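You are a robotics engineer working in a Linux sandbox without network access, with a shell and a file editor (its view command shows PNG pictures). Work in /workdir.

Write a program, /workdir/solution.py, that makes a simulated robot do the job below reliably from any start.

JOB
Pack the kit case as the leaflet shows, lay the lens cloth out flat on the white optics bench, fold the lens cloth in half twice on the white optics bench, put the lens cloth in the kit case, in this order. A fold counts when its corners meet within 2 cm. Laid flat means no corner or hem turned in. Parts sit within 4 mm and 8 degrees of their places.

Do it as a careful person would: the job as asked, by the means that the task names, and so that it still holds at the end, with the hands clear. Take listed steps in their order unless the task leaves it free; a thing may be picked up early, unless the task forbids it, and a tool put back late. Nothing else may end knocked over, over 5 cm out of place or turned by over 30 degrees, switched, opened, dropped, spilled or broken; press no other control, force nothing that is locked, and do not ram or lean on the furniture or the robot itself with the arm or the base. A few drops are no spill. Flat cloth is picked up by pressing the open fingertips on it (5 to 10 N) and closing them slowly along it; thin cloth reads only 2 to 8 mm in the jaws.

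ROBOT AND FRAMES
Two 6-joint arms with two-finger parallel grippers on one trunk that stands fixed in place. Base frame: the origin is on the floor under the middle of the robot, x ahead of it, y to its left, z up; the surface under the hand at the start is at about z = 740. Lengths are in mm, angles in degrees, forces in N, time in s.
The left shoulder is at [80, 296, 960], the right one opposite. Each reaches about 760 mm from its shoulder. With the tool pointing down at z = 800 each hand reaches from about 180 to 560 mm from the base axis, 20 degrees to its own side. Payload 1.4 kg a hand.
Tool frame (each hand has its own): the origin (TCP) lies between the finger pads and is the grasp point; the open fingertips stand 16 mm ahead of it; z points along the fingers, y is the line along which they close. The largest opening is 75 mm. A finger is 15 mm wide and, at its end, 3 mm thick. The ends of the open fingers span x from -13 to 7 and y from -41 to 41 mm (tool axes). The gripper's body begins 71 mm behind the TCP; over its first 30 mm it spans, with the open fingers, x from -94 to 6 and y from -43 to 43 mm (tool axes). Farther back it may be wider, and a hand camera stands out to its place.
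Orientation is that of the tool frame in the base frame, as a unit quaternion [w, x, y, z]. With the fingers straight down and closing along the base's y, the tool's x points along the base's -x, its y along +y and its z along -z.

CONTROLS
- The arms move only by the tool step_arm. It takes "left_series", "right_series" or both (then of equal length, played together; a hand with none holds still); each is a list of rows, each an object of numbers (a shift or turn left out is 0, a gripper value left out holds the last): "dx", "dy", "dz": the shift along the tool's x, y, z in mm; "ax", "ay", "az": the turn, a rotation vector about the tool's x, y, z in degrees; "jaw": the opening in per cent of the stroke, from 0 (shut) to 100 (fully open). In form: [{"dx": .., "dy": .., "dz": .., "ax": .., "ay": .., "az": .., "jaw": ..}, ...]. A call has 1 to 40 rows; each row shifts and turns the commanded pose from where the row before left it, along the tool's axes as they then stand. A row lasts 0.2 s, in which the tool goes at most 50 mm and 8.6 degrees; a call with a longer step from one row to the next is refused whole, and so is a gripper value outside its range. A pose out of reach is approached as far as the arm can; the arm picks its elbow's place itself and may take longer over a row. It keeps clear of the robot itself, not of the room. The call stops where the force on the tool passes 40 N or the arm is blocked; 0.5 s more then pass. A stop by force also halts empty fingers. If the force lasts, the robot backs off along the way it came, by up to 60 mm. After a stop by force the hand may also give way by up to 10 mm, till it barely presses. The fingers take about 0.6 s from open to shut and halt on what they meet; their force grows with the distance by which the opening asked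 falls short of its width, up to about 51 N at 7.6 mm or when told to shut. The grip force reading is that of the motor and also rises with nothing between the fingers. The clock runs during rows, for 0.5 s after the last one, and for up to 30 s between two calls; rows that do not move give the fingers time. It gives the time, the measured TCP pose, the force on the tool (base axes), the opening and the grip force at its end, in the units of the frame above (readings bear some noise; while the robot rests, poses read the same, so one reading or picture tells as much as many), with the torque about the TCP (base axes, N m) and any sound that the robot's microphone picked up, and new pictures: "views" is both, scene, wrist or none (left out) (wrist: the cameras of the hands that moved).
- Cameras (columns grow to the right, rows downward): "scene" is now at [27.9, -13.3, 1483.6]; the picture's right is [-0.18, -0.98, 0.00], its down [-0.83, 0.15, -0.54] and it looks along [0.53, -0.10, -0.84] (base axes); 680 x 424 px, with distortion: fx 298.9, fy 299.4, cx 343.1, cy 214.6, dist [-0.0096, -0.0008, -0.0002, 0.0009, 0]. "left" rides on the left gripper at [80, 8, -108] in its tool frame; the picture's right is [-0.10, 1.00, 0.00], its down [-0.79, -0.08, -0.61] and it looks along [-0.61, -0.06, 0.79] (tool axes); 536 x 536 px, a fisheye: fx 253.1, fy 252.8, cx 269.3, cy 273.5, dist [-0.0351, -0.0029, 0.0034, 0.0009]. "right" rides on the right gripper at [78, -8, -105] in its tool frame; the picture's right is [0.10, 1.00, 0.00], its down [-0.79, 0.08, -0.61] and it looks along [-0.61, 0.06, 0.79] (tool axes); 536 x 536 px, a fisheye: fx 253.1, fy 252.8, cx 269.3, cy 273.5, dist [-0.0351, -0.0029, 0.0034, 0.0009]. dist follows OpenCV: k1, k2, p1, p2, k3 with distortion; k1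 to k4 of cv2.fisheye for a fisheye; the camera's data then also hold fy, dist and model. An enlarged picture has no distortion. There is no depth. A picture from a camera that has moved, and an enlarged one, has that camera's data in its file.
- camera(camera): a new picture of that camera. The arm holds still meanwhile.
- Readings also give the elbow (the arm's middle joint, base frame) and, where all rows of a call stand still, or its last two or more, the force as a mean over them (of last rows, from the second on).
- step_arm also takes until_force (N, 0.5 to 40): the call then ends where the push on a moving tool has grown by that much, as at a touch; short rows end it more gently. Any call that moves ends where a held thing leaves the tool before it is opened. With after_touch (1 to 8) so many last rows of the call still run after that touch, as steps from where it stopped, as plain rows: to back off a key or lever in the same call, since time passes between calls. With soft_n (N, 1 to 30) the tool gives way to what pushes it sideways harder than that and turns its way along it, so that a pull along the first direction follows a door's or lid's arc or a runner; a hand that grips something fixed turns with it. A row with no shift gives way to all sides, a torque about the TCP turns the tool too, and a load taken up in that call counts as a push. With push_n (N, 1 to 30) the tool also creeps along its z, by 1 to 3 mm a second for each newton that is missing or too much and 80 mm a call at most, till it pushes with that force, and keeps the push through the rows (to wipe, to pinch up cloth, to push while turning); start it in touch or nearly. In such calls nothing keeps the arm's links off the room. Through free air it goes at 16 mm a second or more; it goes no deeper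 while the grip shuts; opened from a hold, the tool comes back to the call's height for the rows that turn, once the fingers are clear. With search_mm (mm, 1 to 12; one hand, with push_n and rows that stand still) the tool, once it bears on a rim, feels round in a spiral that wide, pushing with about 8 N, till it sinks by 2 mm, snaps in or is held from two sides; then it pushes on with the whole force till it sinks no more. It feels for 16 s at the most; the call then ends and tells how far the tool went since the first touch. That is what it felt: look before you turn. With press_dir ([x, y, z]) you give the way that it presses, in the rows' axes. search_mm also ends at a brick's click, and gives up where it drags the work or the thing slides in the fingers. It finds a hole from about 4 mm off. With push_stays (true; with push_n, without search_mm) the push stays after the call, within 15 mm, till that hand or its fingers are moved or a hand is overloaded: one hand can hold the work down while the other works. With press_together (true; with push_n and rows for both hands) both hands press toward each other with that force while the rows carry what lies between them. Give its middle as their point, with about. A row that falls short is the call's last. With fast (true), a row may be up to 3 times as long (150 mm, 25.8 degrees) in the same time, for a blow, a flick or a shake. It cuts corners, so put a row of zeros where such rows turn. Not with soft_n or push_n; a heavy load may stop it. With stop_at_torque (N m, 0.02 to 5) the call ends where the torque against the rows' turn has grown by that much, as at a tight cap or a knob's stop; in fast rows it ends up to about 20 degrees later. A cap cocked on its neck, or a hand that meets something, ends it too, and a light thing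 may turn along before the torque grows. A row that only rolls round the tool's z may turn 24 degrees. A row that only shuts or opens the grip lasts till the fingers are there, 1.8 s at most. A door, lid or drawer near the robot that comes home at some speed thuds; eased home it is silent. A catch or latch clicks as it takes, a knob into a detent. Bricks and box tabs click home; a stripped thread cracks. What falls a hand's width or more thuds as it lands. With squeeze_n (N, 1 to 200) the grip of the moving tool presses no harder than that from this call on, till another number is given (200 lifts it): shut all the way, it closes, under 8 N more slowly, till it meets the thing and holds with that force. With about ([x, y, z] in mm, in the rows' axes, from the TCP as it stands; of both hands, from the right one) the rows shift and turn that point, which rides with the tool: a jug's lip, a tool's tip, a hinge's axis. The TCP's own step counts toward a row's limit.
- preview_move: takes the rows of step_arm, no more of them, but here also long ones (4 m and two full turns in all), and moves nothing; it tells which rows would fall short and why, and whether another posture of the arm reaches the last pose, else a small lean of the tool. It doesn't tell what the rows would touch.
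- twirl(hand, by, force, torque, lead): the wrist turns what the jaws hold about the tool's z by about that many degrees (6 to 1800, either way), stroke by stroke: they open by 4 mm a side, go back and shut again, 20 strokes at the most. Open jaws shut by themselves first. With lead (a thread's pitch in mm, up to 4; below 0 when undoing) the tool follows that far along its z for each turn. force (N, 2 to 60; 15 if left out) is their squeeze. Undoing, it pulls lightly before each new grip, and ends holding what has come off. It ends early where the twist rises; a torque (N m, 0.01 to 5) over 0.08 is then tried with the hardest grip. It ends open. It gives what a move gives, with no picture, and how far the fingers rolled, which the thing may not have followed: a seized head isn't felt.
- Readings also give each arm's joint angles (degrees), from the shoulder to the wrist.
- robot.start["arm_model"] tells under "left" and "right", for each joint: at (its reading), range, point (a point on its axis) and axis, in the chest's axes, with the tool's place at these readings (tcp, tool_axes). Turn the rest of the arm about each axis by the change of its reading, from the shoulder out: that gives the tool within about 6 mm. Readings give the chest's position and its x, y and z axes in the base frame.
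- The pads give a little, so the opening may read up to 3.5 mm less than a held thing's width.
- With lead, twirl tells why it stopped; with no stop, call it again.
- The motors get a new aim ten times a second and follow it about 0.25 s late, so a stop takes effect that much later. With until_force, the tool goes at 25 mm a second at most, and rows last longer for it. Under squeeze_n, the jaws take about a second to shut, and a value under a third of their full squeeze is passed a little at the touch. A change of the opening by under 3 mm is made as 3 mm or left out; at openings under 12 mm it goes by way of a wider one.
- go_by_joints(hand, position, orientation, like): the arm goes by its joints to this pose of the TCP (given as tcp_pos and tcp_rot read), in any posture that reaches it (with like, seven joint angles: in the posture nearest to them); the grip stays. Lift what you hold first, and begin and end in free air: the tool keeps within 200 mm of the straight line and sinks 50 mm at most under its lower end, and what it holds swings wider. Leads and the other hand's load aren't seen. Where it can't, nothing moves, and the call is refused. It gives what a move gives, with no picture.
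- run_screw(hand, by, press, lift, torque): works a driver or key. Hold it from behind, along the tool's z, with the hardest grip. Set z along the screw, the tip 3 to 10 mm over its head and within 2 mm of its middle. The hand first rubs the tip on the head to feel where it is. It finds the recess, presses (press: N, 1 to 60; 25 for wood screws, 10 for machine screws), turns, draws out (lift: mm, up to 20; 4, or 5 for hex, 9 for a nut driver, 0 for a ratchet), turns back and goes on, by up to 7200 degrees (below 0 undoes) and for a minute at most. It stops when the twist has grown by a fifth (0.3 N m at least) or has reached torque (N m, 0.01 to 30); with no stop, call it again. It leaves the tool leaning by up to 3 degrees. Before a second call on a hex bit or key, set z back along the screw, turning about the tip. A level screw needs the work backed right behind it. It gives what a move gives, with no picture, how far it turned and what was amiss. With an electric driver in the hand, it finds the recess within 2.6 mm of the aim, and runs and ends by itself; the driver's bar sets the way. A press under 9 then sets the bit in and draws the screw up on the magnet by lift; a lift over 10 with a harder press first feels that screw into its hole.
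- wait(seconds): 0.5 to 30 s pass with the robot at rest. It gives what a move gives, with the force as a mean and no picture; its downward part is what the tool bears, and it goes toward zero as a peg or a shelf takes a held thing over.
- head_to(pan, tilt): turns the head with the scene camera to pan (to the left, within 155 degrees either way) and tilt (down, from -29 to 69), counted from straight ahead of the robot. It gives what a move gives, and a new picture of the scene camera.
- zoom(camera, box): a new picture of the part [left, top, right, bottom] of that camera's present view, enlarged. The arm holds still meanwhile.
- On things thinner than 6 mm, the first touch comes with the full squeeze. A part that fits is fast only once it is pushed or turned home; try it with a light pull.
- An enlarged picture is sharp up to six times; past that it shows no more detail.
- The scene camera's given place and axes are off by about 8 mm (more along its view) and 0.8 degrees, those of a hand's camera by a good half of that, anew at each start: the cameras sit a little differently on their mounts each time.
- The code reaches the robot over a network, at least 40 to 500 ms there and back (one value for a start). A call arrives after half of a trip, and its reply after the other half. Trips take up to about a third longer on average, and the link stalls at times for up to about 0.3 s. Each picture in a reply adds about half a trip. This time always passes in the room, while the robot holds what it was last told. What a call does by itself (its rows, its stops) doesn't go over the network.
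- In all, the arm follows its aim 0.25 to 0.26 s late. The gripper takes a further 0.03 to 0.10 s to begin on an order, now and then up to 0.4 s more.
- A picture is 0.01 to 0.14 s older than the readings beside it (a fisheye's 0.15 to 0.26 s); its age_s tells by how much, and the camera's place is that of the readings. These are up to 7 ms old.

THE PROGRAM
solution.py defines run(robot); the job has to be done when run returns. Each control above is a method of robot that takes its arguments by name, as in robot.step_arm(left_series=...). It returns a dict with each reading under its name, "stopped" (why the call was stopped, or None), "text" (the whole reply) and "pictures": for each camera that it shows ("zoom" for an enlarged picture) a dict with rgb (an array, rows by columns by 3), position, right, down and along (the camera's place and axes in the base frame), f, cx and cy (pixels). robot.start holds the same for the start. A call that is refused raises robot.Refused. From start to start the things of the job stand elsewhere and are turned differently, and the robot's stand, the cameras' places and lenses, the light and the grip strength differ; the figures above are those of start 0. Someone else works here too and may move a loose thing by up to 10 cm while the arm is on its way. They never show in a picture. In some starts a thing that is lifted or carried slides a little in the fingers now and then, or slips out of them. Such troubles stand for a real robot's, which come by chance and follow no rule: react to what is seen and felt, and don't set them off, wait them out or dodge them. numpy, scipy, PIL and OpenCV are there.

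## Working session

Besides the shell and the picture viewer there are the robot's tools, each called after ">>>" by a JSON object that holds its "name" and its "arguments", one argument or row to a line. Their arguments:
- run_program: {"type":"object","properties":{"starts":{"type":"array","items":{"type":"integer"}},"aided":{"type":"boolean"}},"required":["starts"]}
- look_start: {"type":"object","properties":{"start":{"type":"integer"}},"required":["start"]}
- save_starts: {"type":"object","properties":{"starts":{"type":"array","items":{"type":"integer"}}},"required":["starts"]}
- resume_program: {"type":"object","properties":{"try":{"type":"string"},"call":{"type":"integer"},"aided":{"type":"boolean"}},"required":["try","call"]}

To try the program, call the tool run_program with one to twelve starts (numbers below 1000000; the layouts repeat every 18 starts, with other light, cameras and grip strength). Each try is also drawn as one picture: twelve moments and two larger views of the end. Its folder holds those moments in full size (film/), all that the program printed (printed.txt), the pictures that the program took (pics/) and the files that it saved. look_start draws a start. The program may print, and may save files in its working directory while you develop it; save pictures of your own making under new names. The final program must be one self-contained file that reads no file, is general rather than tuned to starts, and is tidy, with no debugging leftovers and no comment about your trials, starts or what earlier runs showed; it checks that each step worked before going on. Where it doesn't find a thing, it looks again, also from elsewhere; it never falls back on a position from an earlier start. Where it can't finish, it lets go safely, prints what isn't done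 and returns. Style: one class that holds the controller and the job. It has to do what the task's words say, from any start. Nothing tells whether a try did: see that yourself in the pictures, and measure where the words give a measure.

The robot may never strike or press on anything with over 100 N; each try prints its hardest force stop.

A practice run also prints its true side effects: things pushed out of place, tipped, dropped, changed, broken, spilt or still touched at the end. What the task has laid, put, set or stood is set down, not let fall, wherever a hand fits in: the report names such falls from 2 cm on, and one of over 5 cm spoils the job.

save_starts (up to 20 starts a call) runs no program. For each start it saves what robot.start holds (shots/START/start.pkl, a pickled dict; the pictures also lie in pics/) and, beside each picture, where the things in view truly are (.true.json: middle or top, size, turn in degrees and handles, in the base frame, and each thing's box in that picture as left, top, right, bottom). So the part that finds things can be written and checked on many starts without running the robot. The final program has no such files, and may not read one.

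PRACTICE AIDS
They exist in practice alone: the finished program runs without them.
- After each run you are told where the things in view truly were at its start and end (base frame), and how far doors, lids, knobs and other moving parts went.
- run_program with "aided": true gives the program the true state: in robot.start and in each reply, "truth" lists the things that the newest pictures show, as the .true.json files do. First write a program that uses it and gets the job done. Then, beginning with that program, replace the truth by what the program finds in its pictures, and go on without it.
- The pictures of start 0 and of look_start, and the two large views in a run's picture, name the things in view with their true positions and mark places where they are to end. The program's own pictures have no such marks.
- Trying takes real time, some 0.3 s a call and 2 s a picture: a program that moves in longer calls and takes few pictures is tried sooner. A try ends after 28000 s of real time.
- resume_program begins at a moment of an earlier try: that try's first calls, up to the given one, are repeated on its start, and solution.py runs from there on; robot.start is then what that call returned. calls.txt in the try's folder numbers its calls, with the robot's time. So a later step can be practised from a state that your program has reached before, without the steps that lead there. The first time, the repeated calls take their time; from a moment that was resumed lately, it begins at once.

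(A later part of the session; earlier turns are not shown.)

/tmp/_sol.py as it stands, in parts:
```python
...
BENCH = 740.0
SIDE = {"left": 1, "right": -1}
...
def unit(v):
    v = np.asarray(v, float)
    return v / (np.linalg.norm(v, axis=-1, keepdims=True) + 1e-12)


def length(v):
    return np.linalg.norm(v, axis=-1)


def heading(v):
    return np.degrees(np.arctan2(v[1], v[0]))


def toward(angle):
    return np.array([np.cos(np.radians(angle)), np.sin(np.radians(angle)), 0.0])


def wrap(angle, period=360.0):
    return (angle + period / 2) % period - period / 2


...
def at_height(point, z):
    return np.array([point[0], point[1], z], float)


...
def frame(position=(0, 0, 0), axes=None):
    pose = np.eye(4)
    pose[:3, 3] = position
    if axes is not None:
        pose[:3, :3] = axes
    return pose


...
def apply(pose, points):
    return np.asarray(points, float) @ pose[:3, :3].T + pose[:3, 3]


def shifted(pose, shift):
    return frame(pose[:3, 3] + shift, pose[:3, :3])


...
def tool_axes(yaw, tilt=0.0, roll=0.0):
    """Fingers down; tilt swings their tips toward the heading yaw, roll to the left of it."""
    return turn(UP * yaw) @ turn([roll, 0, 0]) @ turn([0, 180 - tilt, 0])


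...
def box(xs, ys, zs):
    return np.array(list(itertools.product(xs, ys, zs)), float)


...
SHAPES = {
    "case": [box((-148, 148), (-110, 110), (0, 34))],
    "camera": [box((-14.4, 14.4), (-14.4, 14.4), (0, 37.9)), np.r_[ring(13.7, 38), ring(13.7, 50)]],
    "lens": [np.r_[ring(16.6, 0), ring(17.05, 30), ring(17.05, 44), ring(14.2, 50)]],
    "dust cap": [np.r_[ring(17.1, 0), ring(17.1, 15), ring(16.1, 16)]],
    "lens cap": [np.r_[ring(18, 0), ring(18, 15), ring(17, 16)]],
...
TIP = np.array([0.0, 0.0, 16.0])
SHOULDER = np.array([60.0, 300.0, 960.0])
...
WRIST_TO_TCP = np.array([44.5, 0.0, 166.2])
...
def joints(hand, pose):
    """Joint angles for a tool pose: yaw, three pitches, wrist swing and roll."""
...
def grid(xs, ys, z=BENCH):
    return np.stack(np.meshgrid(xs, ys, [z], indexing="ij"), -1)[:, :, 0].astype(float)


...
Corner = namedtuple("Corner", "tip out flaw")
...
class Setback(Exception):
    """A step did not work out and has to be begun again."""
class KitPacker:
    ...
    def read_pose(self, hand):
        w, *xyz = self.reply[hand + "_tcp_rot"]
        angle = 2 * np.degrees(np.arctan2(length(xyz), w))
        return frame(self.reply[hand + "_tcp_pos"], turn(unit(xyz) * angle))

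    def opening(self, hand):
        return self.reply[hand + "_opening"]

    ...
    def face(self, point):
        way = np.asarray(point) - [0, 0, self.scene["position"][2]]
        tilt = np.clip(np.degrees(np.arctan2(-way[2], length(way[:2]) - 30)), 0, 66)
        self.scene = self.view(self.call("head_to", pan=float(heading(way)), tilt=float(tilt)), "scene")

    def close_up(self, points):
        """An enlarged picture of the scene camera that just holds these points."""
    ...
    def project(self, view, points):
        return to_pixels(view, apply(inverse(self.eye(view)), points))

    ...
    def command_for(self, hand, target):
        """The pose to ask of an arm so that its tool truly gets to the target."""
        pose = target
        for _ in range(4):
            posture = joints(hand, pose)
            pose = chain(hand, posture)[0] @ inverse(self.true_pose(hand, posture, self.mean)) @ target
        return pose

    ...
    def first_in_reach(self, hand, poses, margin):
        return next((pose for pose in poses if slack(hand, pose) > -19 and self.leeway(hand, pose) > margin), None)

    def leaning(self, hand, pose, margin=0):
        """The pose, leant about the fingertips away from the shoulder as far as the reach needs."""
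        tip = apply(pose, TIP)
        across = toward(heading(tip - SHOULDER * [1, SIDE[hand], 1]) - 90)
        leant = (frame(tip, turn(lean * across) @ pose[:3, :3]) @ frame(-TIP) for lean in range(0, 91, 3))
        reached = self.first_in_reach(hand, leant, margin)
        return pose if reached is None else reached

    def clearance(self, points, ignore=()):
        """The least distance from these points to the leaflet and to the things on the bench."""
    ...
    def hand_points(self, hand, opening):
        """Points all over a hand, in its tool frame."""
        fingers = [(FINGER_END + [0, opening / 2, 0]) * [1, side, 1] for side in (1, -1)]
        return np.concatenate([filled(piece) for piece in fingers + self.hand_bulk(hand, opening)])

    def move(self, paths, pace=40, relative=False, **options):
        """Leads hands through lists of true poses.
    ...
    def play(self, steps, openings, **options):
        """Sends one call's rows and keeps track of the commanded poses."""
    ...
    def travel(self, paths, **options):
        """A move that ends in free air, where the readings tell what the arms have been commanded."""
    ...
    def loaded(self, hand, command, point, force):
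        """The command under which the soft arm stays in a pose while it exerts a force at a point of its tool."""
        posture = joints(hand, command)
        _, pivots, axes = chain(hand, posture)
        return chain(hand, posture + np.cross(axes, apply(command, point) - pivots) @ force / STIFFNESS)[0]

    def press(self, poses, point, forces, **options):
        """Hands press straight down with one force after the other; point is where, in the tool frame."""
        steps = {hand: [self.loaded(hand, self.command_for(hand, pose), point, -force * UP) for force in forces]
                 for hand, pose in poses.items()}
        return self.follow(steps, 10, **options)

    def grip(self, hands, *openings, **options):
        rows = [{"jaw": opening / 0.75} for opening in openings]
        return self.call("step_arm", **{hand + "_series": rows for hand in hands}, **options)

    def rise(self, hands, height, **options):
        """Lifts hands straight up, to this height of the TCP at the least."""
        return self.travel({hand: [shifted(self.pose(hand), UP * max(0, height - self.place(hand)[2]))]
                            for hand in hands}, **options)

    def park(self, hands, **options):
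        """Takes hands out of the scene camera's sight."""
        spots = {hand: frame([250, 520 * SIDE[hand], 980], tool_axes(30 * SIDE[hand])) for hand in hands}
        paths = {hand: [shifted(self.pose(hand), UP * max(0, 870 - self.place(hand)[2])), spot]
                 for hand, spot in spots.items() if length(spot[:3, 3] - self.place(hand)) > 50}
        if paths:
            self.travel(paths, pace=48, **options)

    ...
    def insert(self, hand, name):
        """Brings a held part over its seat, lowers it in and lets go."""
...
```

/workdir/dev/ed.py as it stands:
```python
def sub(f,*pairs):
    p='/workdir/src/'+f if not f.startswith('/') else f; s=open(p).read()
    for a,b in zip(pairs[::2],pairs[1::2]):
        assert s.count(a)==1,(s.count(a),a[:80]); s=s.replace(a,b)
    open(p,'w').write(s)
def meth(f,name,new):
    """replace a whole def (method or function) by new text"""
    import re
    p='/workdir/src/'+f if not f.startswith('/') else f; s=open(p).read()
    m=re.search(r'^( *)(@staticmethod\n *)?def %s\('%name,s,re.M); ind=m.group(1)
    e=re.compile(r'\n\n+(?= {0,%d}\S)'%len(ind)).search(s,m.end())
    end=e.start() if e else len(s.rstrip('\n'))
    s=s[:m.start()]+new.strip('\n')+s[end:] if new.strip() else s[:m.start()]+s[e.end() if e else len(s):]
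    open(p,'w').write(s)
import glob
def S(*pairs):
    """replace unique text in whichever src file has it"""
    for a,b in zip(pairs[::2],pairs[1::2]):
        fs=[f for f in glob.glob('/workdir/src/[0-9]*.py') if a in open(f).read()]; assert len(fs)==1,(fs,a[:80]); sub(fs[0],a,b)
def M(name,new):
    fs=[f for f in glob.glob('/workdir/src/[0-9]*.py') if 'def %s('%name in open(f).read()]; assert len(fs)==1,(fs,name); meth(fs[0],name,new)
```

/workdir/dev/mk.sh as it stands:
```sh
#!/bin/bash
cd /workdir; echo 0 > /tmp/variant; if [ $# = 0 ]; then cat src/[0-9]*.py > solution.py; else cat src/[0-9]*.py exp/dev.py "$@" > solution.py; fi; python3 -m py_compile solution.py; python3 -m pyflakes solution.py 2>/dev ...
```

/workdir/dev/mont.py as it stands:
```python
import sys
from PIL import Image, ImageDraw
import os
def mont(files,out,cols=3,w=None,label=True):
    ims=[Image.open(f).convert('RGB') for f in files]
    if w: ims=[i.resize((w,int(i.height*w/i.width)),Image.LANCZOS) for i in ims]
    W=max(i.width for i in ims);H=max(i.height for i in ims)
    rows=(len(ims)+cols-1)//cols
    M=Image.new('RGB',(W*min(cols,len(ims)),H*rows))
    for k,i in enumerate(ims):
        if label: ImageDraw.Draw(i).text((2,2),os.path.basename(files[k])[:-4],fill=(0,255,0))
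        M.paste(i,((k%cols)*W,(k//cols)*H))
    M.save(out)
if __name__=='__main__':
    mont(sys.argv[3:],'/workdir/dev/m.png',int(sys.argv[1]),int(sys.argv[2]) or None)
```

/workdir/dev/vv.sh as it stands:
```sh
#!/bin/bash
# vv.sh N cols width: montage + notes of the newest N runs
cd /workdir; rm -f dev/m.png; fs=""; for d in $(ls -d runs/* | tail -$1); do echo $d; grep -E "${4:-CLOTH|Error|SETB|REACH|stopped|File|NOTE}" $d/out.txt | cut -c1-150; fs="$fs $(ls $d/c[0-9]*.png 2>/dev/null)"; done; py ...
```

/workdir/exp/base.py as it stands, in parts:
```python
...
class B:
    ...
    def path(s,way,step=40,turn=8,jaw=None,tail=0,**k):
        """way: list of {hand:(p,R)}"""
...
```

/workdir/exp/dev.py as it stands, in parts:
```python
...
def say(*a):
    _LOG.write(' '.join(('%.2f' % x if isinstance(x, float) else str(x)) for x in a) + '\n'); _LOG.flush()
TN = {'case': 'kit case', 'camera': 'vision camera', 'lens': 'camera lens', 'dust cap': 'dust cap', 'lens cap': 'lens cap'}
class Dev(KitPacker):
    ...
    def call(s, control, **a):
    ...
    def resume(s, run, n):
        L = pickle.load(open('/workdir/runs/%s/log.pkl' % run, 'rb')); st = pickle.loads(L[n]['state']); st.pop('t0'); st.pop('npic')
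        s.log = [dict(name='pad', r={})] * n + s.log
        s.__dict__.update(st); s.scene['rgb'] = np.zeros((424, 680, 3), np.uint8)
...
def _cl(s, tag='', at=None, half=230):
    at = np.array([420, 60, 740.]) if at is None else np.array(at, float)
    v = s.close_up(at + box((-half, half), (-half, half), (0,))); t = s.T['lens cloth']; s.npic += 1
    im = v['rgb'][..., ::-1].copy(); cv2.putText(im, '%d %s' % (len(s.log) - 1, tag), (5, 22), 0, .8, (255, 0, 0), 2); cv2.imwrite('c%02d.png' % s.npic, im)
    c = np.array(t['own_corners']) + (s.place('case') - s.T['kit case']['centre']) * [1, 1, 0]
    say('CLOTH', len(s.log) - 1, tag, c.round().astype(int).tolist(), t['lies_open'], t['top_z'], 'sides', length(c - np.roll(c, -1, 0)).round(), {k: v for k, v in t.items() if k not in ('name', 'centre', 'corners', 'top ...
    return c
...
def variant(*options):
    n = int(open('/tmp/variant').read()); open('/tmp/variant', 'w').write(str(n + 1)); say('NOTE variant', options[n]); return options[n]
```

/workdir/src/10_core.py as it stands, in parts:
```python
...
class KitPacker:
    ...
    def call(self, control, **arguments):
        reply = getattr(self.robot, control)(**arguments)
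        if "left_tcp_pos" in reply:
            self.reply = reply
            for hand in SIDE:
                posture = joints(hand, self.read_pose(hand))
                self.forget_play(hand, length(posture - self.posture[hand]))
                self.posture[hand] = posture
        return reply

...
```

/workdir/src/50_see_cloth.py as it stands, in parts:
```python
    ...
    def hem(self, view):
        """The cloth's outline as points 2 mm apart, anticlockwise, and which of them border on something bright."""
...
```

View /workdir/runs/047_start7/film.png

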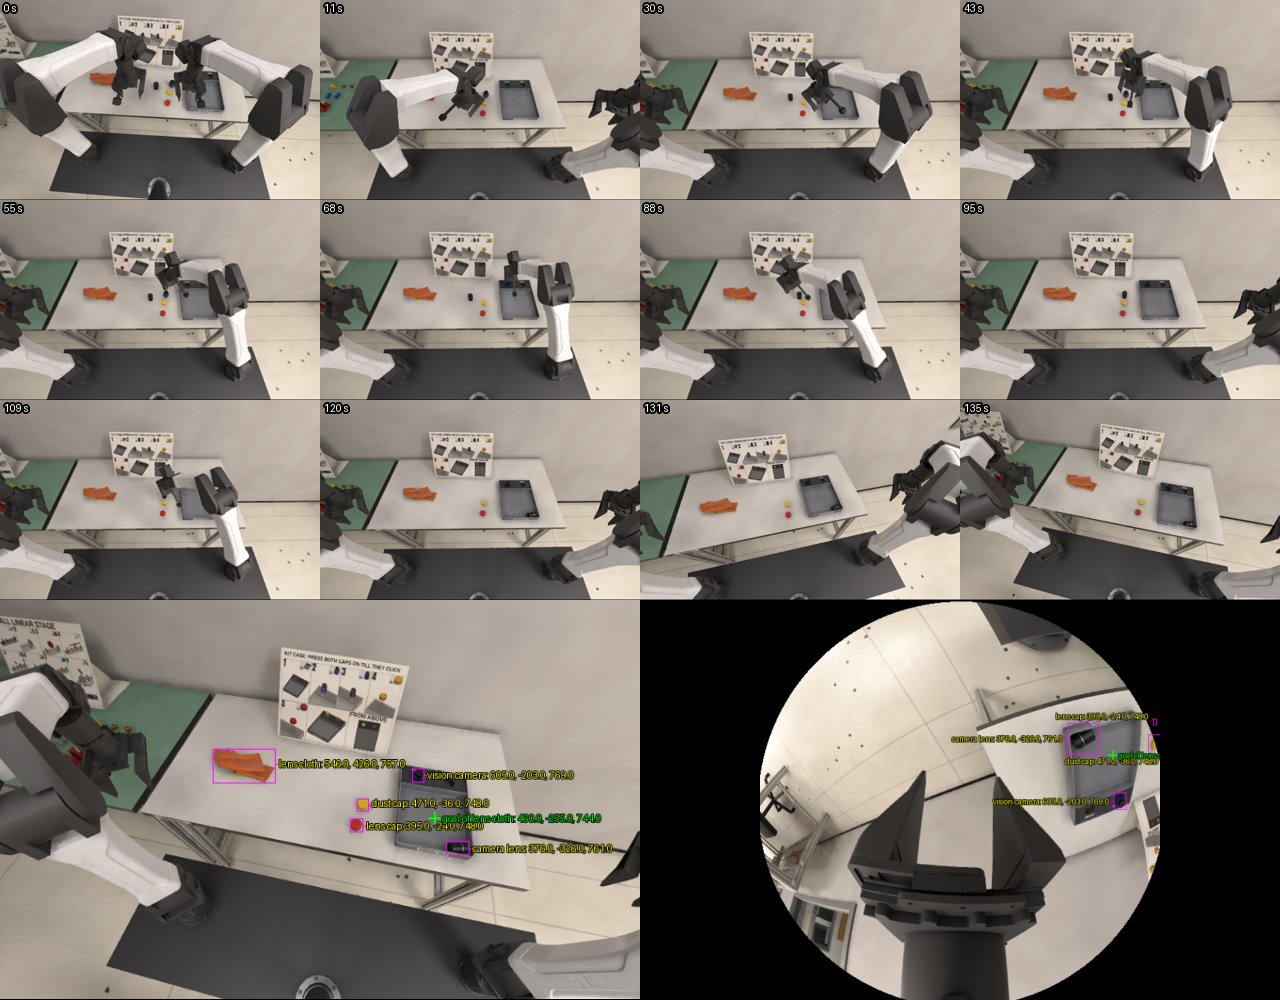

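```bash
cd /workdir && cp -r src /tmp/src_047 && python3 - <<'E'
import sys; sys.path.insert(0,'dev')
from ed import *
S('''# A pinch at a point of the hem: the inner finger comes down depth inside of it, against the heading out.
Pinch = namedtuple("Pinch", "point out yaw depth thickness tilt span", defaults=(20, 2, 0, 48))''',
'''Sheet = namedtuple("Sheet", "far_left near_left near_right far_right")
# The inner finger comes down on the cloth at the spot, the outer one a span from it toward the heading out.
Pinch = namedtuple("Pinch", "spot out yaw span", defaults=(48,))''',
'''CLOSING = np.r_''','''CLOTH = 290.0
CLOSING = np.r_''')
E
cat >> src/50_see_cloth.py <<'E'

    def look_at_cloth(self, hands=tuple(SIDE)):
        """An enlarged picture of the whole cloth, taken with these hands out of the way."""
        self.park(hands)
        for aside in (80, 400, -300):
            self.face([450, aside, BENCH])
            try:
                points = self.hem(self.scene)[0]
            except Setback:
                continue
            return self.close_up((points[:, None] + box((-30, 30), (-30, 30), (0,))).reshape(-1, 3))
        raise Setback("the cloth is not in sight")

    def sheet(self, view):
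        """The four outermost corners of the cloth's outline, or None if it has not so many."""
        corners = self.corners(view)
        if len(corners) < 4:
            return None
        angle = wrap(cv2.minAreaRect(self.hem(view)[0][:, :2].astype(np.float32))[2], 90)
        picks = [np.argmax([corner.tip @ toward(angle + out) for corner in corners]) for out in (45, 135, -135, -45)]
        return Sheet(*(corners[i] for i in picks)) if len(set(picks)) == 4 else None

    def measure(self, view, sheet):
        """The lengths of a sheet's left, near, right and far side, and how far the hem strays from its sides and tips."""
        points = self.hem(view)[0]
        tips = np.array([corner.tip for corner in sheet])
        sides = np.roll(tips, -1, 0) - tips
        inside = np.cross(unit(sides), points[:, None] - tips)[..., 2].min(1)
        return length(sides), np.abs(inside).max(), length(points[:, None] - tips).min(0).max()

    def lies_flat(self, view, sheet):
        sides, stray, blunt = self.measure(view, sheet)
        return np.abs(sides - CLOTH - 3).max() < 10 and stray < 8 and blunt < 5
E
python3 - <<'E'
import sys; sys.path.insert(0,'/workdir/dev')
from ed import *
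M('corner_near','''
    def sight(self, view, corners, radius):
        """These corners as a new picture shows them; those that it does not show stay as they are."""
        seen = self.corners(view)
        def mismatch(old, new):
            return length(new.tip - old.tip) / radius + abs(wrap(new.out - old.out)) / 45 + new.flaw / 6
        return [min(seen + [old], key=lambda new: 1.7 if new is old else mismatch(old, new)) for old in corners]
''')
E
cat > src/60_cloth.py <<'E'

    # ------------------------------------------------------------------ handling cloth

    def tip(self, hand):
        return apply(self.pose(hand), TIP)

    def yaw(self, hand):
        return wrap(heading(self.pose(hand)[:3, 1]) - 90)

    def holds_cloth(self, hand):
        return 0.5 < self.opening(hand) < 20 and self.reply[hand + "_grip_force"] > 10

    def upright(self, hand, point, yaw, roll=0, span=48):
        """A pose with the fingertips side by side at a point, tilted no more than is needed, or None."""
        body, other = self.hand_points(hand, span), OTHER[hand]
        neighbour = apply(self.pose(other), np.r_[self.hand_points(other, 0)[::5], [-WRIST_TO_TCP]])
        for tilt in range(0, 43, 3):
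            axes = tool_axes(yaw, tilt, roll)
            pose = frame(point - axes @ TIP + 6 * abs(axes[2, 0]) * UP, axes)
            if self.first_in_reach(hand, [pose], 5) is not None:
                points = apply(pose, body)
                wrists = length(apply(pose, -WRIST_TO_TCP) - neighbour[-1])
                if self.clearance(points) > 4 and wrists > 175 and length(points[::5, None] - neighbour).min() > 45:
                    return pose
        return None

    def pinch_pose(self, hand, grasp):
        """The pose in which a hand begins to shut: the inner finger rests on the cloth, the outer on the bench."""
        spot, out, yaw, span = grasp
        middle = at_height(spot, BENCH + 1) + span / 2 * toward(out)
        return self.upright(hand, middle, yaw, 3.5 * np.sign(wrap(yaw - out)), span)

    def choose_pinch(self, hand, spot, out, swings, yaws=(90, -90), span=48):
        """The most upright pinch at a spot, turned by one of the swings from the heading out, or None."""
        options = []
        for swing, yaw in itertools.product(swings, yaws):
            room = (spot[0] - self.front_edge - 6) / max(-toward(out + swing)[0], 0.01)
            grasp = Pinch(spot, out + swing, out + swing + yaw, np.clip(room, 28, span))
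            pose = self.pinch_pose(hand, grasp)
            if pose is not None:
                twist = abs(np.degrees(joints(hand, pose)[5]))
                options.append((max(np.degrees(np.arccos(-pose[2, 2])), 12) + 0.3 * abs(swing) + 0.03 * twist, grasp))
        return min(options, key=lambda option: option[0])[1] if options else None

    def hover(self, grasps, **options):
        """Brings open hands over the places of their pinches, and gives the poses in which these begin."""
        poses = {hand: grasp and self.pinch_pose(hand, grasp) for hand, grasp in grasps.items()}
        if any(pose is None for pose in poses.values()):
            raise Setback("a hand cannot get at the cloth")
        far = max(length((pose[:3, 3] - self.place(hand))[:2]) for hand, pose in poses.items()) > 40
        ways = {hand: [shifted(pose, lift * UP) for lift in (100, 55)[not far:]] for hand, pose in poses.items()}
        self.travel(ways, jaw=min(grasp.span for grasp in grasps.values()), **options)
        return poses

    def pinch(self, grasps, force=7.5):
        """Presses the open fingertips on the cloth and closes them slowly; a hand that got nothing reaches farther in."""
        for _ in range(3):
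            span = min(grasp.span if grasp else 0 for grasp in grasps.values())
            poses = self.hover({hand: grasp and grasp._replace(span=span) for hand, grasp in grasps.items()})
            self.travel({hand: [shifted(pose, 24 * UP)] for hand, pose in poses.items()})
            self.move({hand: [pose] for hand, pose in poses.items()}, pace=10, relative=True)
            self.press(poses, TIP, [force])
            steps = {hand: [] for hand in poses}
            for hand, (row, share) in itertools.product(poses, enumerate(CLOSING)):
                pose = shifted(poses[hand], -0.4 * span * (1 - share) * toward(grasps[hand].out))
                load = -force * UP * min((len(CLOSING) - 1 - row) / 3, 1)
                steps[hand].append(self.loaded(hand, self.command_for(hand, pose), TIP, load))
            self.play(steps, span * CLOSING, squeeze_n=200)
            grasps = {hand: grasp._replace(spot=grasp.spot - 5 * toward(grasp.out))
                      for hand, grasp in grasps.items() if not self.holds_cloth(hand)}
            if not grasps:
                return
            self.rise(grasps, BENCH + 50, pace=15)
        raise Setback("the fingers did not get hold of the cloth")

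    def pinch_by_sight(self, corners, plan):
        """Each hand looks at its corners from close by; plan(hand, corners) gives the pinch."""
        self.hover({hand: plan(hand, own) for hand, own in corners.items()}, rest=1, views="wrist")
        seen = {hand: self.sight(self.view(self.reply, hand), own, 14) for hand, own in corners.items()}
        if all(new is old for hand in corners for new, old in zip(seen[hand], corners[hand])):
            raise Setback("the cloth is not where it was")
        self.pinch({hand: plan(hand, own) for hand, own in seen.items()})

    def lead(self, ways, pace=30, **options):
        """Leads fingertips that hold cloth through lists of (point, yaw) or (point, yaw, tilt)."""
        paths = {hand: [] for hand in ways}
        for hand, way in ways.items():
            for point, yaw, *tilt in way:
                bearing = heading(point - SHOULDER * [1, SIDE[hand], 1])
                axes = tool_axes(bearing + np.clip(yaw - bearing, -102, 102), *tilt)
                paths[hand].append(self.leaning(hand, frame(point, axes) @ frame(-TIP), 5))
        reply = self.travel(paths, pace=pace, **options)
        if not all(map(self.holds_cloth, ways)):
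            raise Setback("the cloth slipped out of the fingers")
        return reply

    def let_go(self, outs, reach=1.0):
        """Opens the fingers so that only the outer one moves, and brushes the edge outward with the inner one."""
        steps = {}
        for hand, out in outs.items():
            lag = self.aim[hand][:3, 3] - self.read_pose(hand)[:3, 3]
            poses = [shifted(self.pose(hand), lag + reach * shift * toward(out) + lift * UP)
                     for shift, lift in ((2, 0), (8, 0), (14, 0), (20, 0), (27, 0), (34, 2), (38, 12), (38, 28), (34, 45))]
            steps[hand] = [self.command_for(hand, self.leaning(hand, pose)) for pose in poses]
        self.play(steps, reach * np.array([0, 12, 24, 36]))

    def open_and_rise(self, hands):
        self.grip(hands, 15, 30)
        self.rise(hands, max(self.place(hand)[2] for hand in hands) + 70, pace=18)
E
cat > src/70_spread.py <<'E'

    # ------------------------------------------------------------------ spreading the cloth

    def case_side(self):
        return apply(self.pose("case"), SHAPES["case"][0])[:, 1].max()

    def work_place(self):
        """Where the middle of the spread cloth has room between the bench's edge, the leaflet and the case."""
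        y = np.clip(self.case_side() + CLOTH / 2 + 50, 0, 140)
        foot = apply(self.leaflet, grid([0], np.arange(-210, 211, 10), 0)[0])
        back = foot[np.abs(foot[:, 1] - y) < CLOTH / 2 + 30, 0].min(initial=800)
        near = max(min(self.front_edge + 40, (self.front_edge + back - CLOTH) / 2), min(280, back - CLOTH - 5))
        return np.array([near + CLOTH / 2, y, BENCH])

    def corner_pinch(self, hand, corner):
        return self.choose_pinch(hand, corner.tip - 30 * toward(corner.out), corner.out, (0, 25, -25, 50, -50, 80, -80))

    def take_any(self, hands, corners):
        """One of these hands pinches the first of these corners that it can get at. Gives that hand, or None."""
        for corner in corners:
            for hand in sorted(hands, key=lambda hand: -SIDE[hand] * corner.tip[1]):
                grasp = self.corner_pinch(hand, corner)
                if grasp:
                    self.pinch({hand: grasp})
                    return hand
        return None

    def trail(self, hand, yaw):
        """Lets the cloth hang from a hand, then draws it out on the bench toward that hand's side."""
        side, x = SIDE[hand], max(self.front_edge + 135, 390)
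        start = max(self.case_side() + 80, -200) if hand == "left" else 240
        def at(run, z):
            return np.array([x, start + side * run, BENCH + z])
        self.lead({hand: [(self.tip(hand) + 60 * UP, self.yaw(hand)), (at_height((self.tip(hand) + at(60, 0)) / 2, BENCH + 300), yaw),
                          (at(70, 425), yaw), (at(0, 415), yaw)]}, pace=36, rest=2)
        self.lead({hand: [(at(120, 295), yaw), (at(290, 125), yaw), (at(430, 60), yaw)]})

    def take_two_corners(self, view):
        """Passes the cloth from hand to hand till both hold neighbouring corners.

        Whatever is held, the cloth trails with a corner last. Trailed by a corner, it lies like a kite
        whose side tips are the neighbours of that corner.
        """
        points = self.hem(view)[0]
        middle = points.mean(0)
        ends = sorted(self.corners(view), key=lambda corner: 12 * corner.flaw - length(corner.tip - middle))
        holder = self.take_any(SIDE, ends + [Corner(point, heading(point - middle), 0) for point in points[::20]])
        if holder is None:
            raise Setback("no hand can get at the cloth")
        yaws = []
        for _ in range(7):
            free = OTHER[holder]
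            yaws = yaws or [0, -60 * SIDE[holder]]
            self.trail(holder, yaws.pop(0))
            view, held = self.look_at_cloth([free]), self.tip(holder)
            points = self.hem(view)[0]
            tail = points[np.argmax(length(points - held))]
            if length(tail - held) > 1.2 * CLOTH:
                sides = [corner for corner in self.corners(view) if 130 < length(corner.tip - held) < CLOTH - 5]
                if self.take_any([free], sorted(sides, key=lambda corner: corner.flaw + length(corner.tip - held) / 30)):
                    return
                if yaws:
                    continue
            out = heading(tail - points[length(points - tail) < 40].mean(0))
            if not self.take_any([free], [Corner(tail, out, 0)]):
                break
            self.lead({holder: [(held - 60 * unit(held - tail) - 25 * UP, self.yaw(holder))]})
            self.open_and_rise([holder])
            self.park([holder])
            holder, yaws = free, []
        raise Setback("no two neighbouring corners were found")

    def lay(self):
        """Lifts the cloth by the two corners that the hands hold and lays it out, away from the robot."""
        place = self.work_place()
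        far, tips = place[0] + CLOTH / 2, {hand: self.tip(hand) for hand in SIDE}
        inward = {hand: toward(self.yaw(hand)) @ (tips[OTHER[hand]] - tips[hand]) > 0 for hand in SIDE}
        def both(*way):
            return {hand: [(np.array([x, place[1] + side * width / 2, BENCH + z]), -side * yaw * inward[hand], 8)
                           for x, z, width, yaw in way] for hand, side in SIDE.items()}
        width = np.clip(length(tips["left"] - tips["right"]), 235, CLOTH)
        self.lead({hand: [(tips[hand] + 50 * UP, self.yaw(hand))] for hand in SIDE})
        self.lead(both((far - 200, 170, width, 70), (far - 220, 330, width, 80), (far - 260, 320, CLOTH, 90)))
        width = length(self.tip("left") - self.tip("right"))
        self.lead(both((far - 320, 295, width + 18, 90)), pace=15, rest=2)
        self.lead(both((far - 235, 262, width + 18, 90), (far - 50, 40, width + 18, 75)), pace=22)
        ends = {hand: self.upright(hand, way[0][0], way[0][1], span=10) for hand, way in both((far - 18, 7, width + 6, 60)).items()}
        if any(pose is None for pose in ends.values()):
            self.lead(both((far - 24, 7, width + 6, 60)), pace=12)
        else:
            self.travel({hand: [pose] for hand, pose in ends.items()}, pace=12)
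        room = self.clearance(np.array([self.tip(hand) for hand in SIDE]))
        self.let_go({hand: 35 * side for hand, side in SIDE.items()}, np.clip((room - 6) / 50, 0.45, 1))

    def take_near_corners(self, sheet):
        """Both hands pinch the near hem, just inside of its corners."""
        across = heading(sheet.near_left.tip - sheet.near_right.tip)
        def plan(hand, corners):
            side = SIDE[hand]
            spot = corners[0].tip - 13 * side * toward(across) + 20 * toward(across - 90)
            return self.choose_pinch(hand, spot, across + 90, (0, 12, -12, 24, -24, 36, -36), (90 * side,))
        self.pinch_by_sight({"left": [sheet.near_left], "right": [sheet.near_right]}, plan)

    def spread(self):
        """Lays the cloth out till it is seen to be flat, and gives its corners."""
        for _ in range(8):
            view = self.look_at_cloth()
            sheet = self.sheet(view)
            if sheet and self.lies_flat(view, sheet):
                return sheet
            near = sheet and sheet.near_left.tip - sheet.near_right.tip
            if sheet and abs(length(near) - CLOTH + 12) < 25 and abs(heading(near) - 90) < 30:
                self.take_near_corners(sheet)
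            else:
                self.take_two_corners(view)
            self.lay()
        raise Setback("the cloth does not come to lie flat")
E
python3 - <<'E'
import sys; sys.path.insert(0,'/workdir/dev')
from ed import *
S('''UP = np.array(''','''OTHER = {"left": "right", "right": "left"}
UP = np.array(''')
E
cat >> exp/dev.py <<'E'
def _look(s, hands=tuple(SIDE)):
    v = KitPacker.look_at_cloth(s, hands); t = s.T.get('lens cloth'); P = s.hem(v)[0]; s.npic += 1
    at = (P.min(0) + P.max(0)) / 2; sc = min(424 / (np.ptp(P[:, 0]) + 50), 680 / (np.ptp(P[:, 1]) + 50))
    u = s.project(v, grid(at[0] - (np.arange(424) - 212) / sc, at[1] - (np.arange(680) - 340) / sc, 742)).astype(np.float32)
    im = cv2.remap(v['rgb'][..., ::-1].copy(), u[..., 0], u[..., 1], cv2.INTER_CUBIC); px = lambda p: (int(340 - (p[1] - at[1]) * sc), int(212 - (p[0] - at[0]) * sc))
    for c in s.corners(v): cv2.line(im, px(c.tip + 4 * toward(c.out)), px(c.tip + 14 * toward(c.out)), (0, 0, 0), 2); cv2.putText(im, '%.0f' % c.flaw, px(c.tip + 18 * toward(c.out)), 0, .7, (0, 0, 0), 2)
    note = ''
    if t:
        c = np.array(t['own_corners']) + (s.place('case') - s.T['kit case']['centre']) * [1, 1, 0]
        for i, p in enumerate(c): cv2.circle(im, px(p), 5, [(255, 0, 0), (0, 255, 0), (255, 255, 0), (255, 0, 255)][i], -1)
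        note = 'open %.2f sides %s z %s' % (t['lies_open'], length(c - np.roll(c, -1, 0)).round().astype(int), (c[:, 2] - 740).astype(int))
    sh = s.sheet(v) if len(hands) == 2 else None
    if sh: m = s.measure(v, sh); note += ' seen %s %.1f %.1f' % (m[0].round().astype(int), m[1], m[2])
    say('CLOTH', len(s.log) - 1, note, 'x %.0f..%.0f' % (P[:, 0].min(), P[:, 0].max()))
    cv2.putText(im, '%d' % (len(s.log) - 1), (50, 26), 0, 1, (255, 0, 0), 2); cv2.imwrite('c%02d.png' % s.npic, im); return v
Dev.look_at_cloth = _look
def _pinch(s, grasps, *a):
    KitPacker.pinch(s, grasps, *a)
    say('NOTE pinch', len(s.log) - 1, *['%s %s yaw %.0f tilt %.0f op %.1f' % (h[0], s.tip(h).round().astype(int), s.yaw(h), np.degrees(np.arccos(-s.pose(h)[2, 2])), s.opening(h)) for h in grasps])
Dev.pinch = _pinch
def _auto(s):
    """resume: finds the run and call by the robot's time and pose"""
    import glob, os
    r0 = s.robot.start
    for run in open('/tmp/resume_from').read().split():
        L = pickle.load(open('/workdir/runs/%s/log.pkl' % run, 'rb'))
        n = [i for i, e in enumerate(L) if 'state' in e and abs(e['r'].get('t', -9) - r0['t']) < 0.3 and e['r'].get('left_tcp_pos', r0['left_tcp_pos']) == r0['left_tcp_pos']]
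        if n: return s.resume(run, n[-1])
E
cat > exp/e28.py <<'E'
def main(k):
    k.resume(*variant(('047_start2',105),('047_start0',112)))
    k.take_two_corners(k.look_at_cloth()); k.lay(); k.look_at_cloth()
E
dev/mk.sh exp/e28.py
```

```text
(no output)
```

>>> {"name": "resume_program", "arguments": {
  "try": "047_start2",
  "call": 105,
  "aided": true
}}

```text
start 2: the program ran to its end; ended at 322 s after 31 calls; force stops 0; side effects: none; picture: runs/048_start2/film.png
truly, at the start (base frame, mm): vision camera middle [576.0, -184.0, 765.0], turned -124.0 degrees; camera lens middle [466.0, -75.0, 765.0], turned 121.0 degrees; dust cap middle [387.0, -229.0, 748.0], turned 40.0 degrees; lens cap middle [566.0, -73.0, 748.0], turned -89.0 degrees; lens cloth middle [431.0, 240.0, 763.0], its own corners [[408.0, 292.0, 741.0], [462.0, 242.0, 741.0], [488.0, 109.0, 741.0], [409.0, 245.0, 786.0]], 20% lying open; white optics bench top [555.0, -80.0, 740.0], turned -90.0 degrees; kit case top [410.0, -405.0, 744.0], turned -90.0 degrees; kit case middle [448.0, -405.0, 757.0], turned -90.0 degrees
truly, at the end (base frame, mm): vision camera middle [556.0, -352.0, 769.0], turned 180.0 degrees; camera lens middle [557.0, -459.0, 769.0], turned 77.0 degrees; dust cap middle [556.0, -352.0, 798.0], turned 26.0 degrees; lens cap middle [557.0, -459.0, 796.0], turned -134.0 degrees; lens cloth middle [475.0, -4.0, 743.0], its own corners [[355.0, -133.0, 741.0], [404.0, 152.0, 741.0], [634.0, 123.0, 741.0], [576.0, -157.0, 758.0]], 83% lying open; white optics bench top [555.0, -80.0, 740.0], turned -90.0 degrees; kit case top [410.0, -405.0, 744.0], turned -90.0 degrees; kit case middle [448.0, -405.0, 757.0], turned -90.0 degrees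; small carriage middle [395.0, 860.0, 767.0], turned -98.0 degrees
```

```bash
cd /workdir; dev/vv.sh 1 4 400
```

```text
runs/048_start2
NOTE variant ('047_start2', 105)
CLOTH 107 open 0.20 sides [ 74 136 164  65] z [ 1  1  1 46] seen [ 45 234  70 240] 20.5 2.9 x 407..502
NOTE pinch 118 l [470 133 742] yaw 50 tilt 3 op 2.0
CLOTH 122 open 0.38 sides [178 195 272 127] z [ 1  1 69  1] x 333..486
NOTE pinch 127 r [353 -16 744] yaw 111 tilt 3 op 2.3
CLOTH 136 open 0.83 sides [289 232 286 223] z [ 1  1  1 18] seen [230 290 262 292] 19.7 6.1 x 337..638
```

View /workdir/dev/m.png

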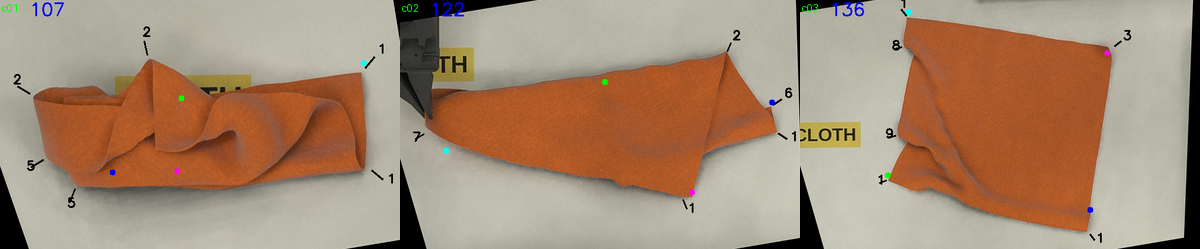

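```bash
cd /workdir && grep -E "^(12[89]|13[0-5]) t" runs/048_start2/out.txt | cut -c1-120; ls runs/048_start2/film; python3 dev/mont.py 3 500 $(ls runs/048_start2/film/*.png | sed -n '9,11p')
```

```text
128 t300/112 l [387.8 226.7 860.3] yaw -0 tilt 1 F [0 1 0] op 1.7    
128 t300/112 r [352.5 -16.4 808.2] yaw -249 tilt 0 F [ 1  2 -1] op 2.3    
129 t304/122 l [ 324.1  135.3 1077.1] yaw -3 tilt 30 F [ 0 -4  1] op 1.7    
129 t304/122 r [ 322.8 -140.3 1075.1] yaw 87 tilt 33 F [0 3 0] op 2.3    
130 t306/126 l [ 263.   134.1 1052.4] yaw -2 tilt 26 F [ 0 -2  0] op 1.7    
130 t306/126 r [ 264.8 -138.9 1052.2] yaw 87 tilt 32 F [1 2 0] op 2.3    
131 t311/138 l [533.6 131.8 796.4] yaw -0 tilt 9 F [-5  1  0] op 1.7    
131 t311/138 r [ 538.  -136.8  798.2] yaw 76 tilt 10 F [-1  0  1] op 2.3    
132 t313/142 l [564.1 128.8 766.5] yaw -0 tilt 12 F [-3  0  0] op 1.7    
132 t313/142 r [ 568.1 -136.   765.6] yaw 61 tilt 12 F [-4 -1  0] op 2.3    
133 t316/149 l [589.8 155.  802.7] yaw -1 tilt 17 F [ 4 -1  0] op 35.7    
133 t316/149 r [ 592.3 -159.   803.1] yaw 61 tilt 17 F [-4 -2  0] op 36.0    
134 t319/151 l [246.3 517.8 981. ] yaw 30 tilt 6 F [1 2 1] op 35.7    
134 t319/151 r [ 248.4 -517.8  980.2] yaw -30 tilt 6 F [-1  2 -1] op 36.0    
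00_0s.png
01_23s.png
02_52s.png
03_70s.png
04_91s.png
05_118s.png
06_141s.png
07_179s.png
08_218s.png
09_246s.png
10_300s.png
11_322s.png
```

View /workdir/dev/m.png

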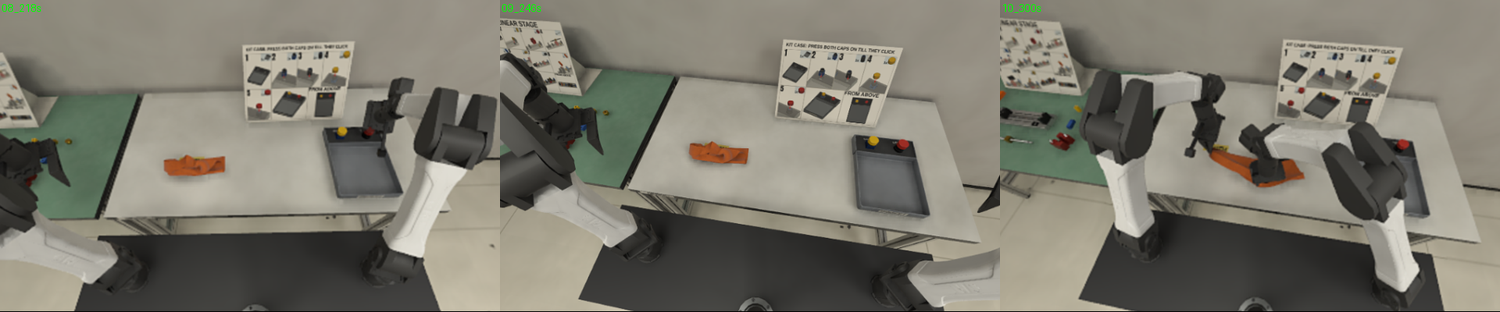

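```bash
cd /workdir && cat >> exp/dev.py <<'E'
def _snap(s, tag=''):
    if s.scene['rgb'].max() == 0 or abs(heading(s.scene['along'])) > 20: s.face([450, 60, 740])
    v = s.view(s.call('zoom', camera='scene', box=[150, 60, 590, 334]), 'scene', 'zoom'); s.npic += 1; t = s.T['lens cloth']
    im = v['rgb'][..., ::-1].copy(); cv2.putText(im, '%d %s' % (len(s.log) - 1, tag), (50, 26), 0, 1, (255, 0, 0), 2); cv2.imwrite('c%02d.png' % s.npic, im)
    say('CLOTH', len(s.log) - 1, tag, (np.array(t['own_corners']) + (s.place('case') - s.T['kit case']['centre']) * [1, 1, 0]).round().astype(int).tolist())
Dev.snap = _snap
def film(*names):
    for name in names:
        def f(s, *a, _f=getattr(Dev, name), _n=name, **k):
            r = _f(s, *a, **k); keep = s.reply; s.snap(_n); s.reply = keep; return r
        setattr(Dev, name, f)
E
cat > exp/e29.py <<'E'
film('lead','let_go')
def main(k):
    k.resume('048_start2',127)
    k.lay(); k.look_at_cloth()
E
dev/mk.sh exp/e29.py
```

```text
(no output)
```

>>> {"name": "resume_program", "arguments": {
  "try": "048_start2",
  "call": 127,
  "aided": true
}}

```text
start 2: the program ran to its end; ended at 327 s after 15 calls; force stops 0; side effects: none; picture: runs/049_start2/film.png
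truly, at the start (base frame, mm): vision camera middle [576.0, -184.0, 765.0], turned -124.0 degrees; camera lens middle [466.0, -75.0, 765.0], turned 121.0 degrees; dust cap middle [387.0, -229.0, 748.0], turned 40.0 degrees; lens cap middle [566.0, -73.0, 748.0], turned -89.0 degrees; lens cloth middle [431.0, 240.0, 763.0], its own corners [[408.0, 292.0, 741.0], [462.0, 242.0, 741.0], [488.0, 109.0, 741.0], [409.0, 245.0, 786.0]], 20% lying open; white optics bench top [555.0, -80.0, 740.0], turned -90.0 degrees; kit case top [410.0, -405.0, 744.0], turned -90.0 degrees; kit case middle [448.0, -405.0, 757.0], turned -90.0 degrees
truly, at the end (base frame, mm): vision camera middle [556.0, -352.0, 769.0], turned 180.0 degrees; camera lens middle [557.0, -459.0, 769.0], turned 77.0 degrees; dust cap middle [556.0, -352.0, 798.0], turned 26.0 degrees; lens cap middle [557.0, -459.0, 796.0], turned -134.0 degrees; lens cloth middle [477.0, -3.0, 743.0], its own corners [[358.0, -131.0, 741.0], [411.0, 152.0, 741.0], [638.0, 121.0, 741.0], [575.0, -156.0, 758.0]], 83% lying open; white optics bench top [555.0, -80.0, 740.0], turned -90.0 degrees; kit case top [410.0, -405.0, 744.0], turned -90.0 degrees; kit case middle [448.0, -405.0, 757.0], turned -90.0 degrees; small carriage middle [395.0, 860.0, 767.0], turned -98.0 degrees
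```

```bash
cd /workdir; dev/vv.sh 1 4 400
```

```text
runs/049_start2
CLOTH 130 lead [[427, -103, 741], [445, 71, 741], [380, 227, 855], [359, -23, 791]]
CLOTH 132 lead [[348, -130, 791], [376, 155, 828], [316, 132, 1065], [331, -138, 1058]]
CLOTH 134 lead [[295, -131, 769], [313, 153, 800], [255, 134, 1041], [273, -136, 1035]]
CLOTH 136 lead [[371, -137, 741], [407, 145, 741], [524, 127, 791], [538, -141, 781]]
CLOTH 139 let_go [[370, -125, 741], [423, 158, 741], [650, 127, 741], [587, -150, 758]]
CLOTH 142 open 0.83 sides [288 229 285 219] z [ 1  1  1 18] seen [228 289 260 291] 21.0 7.1 x 340..642
```

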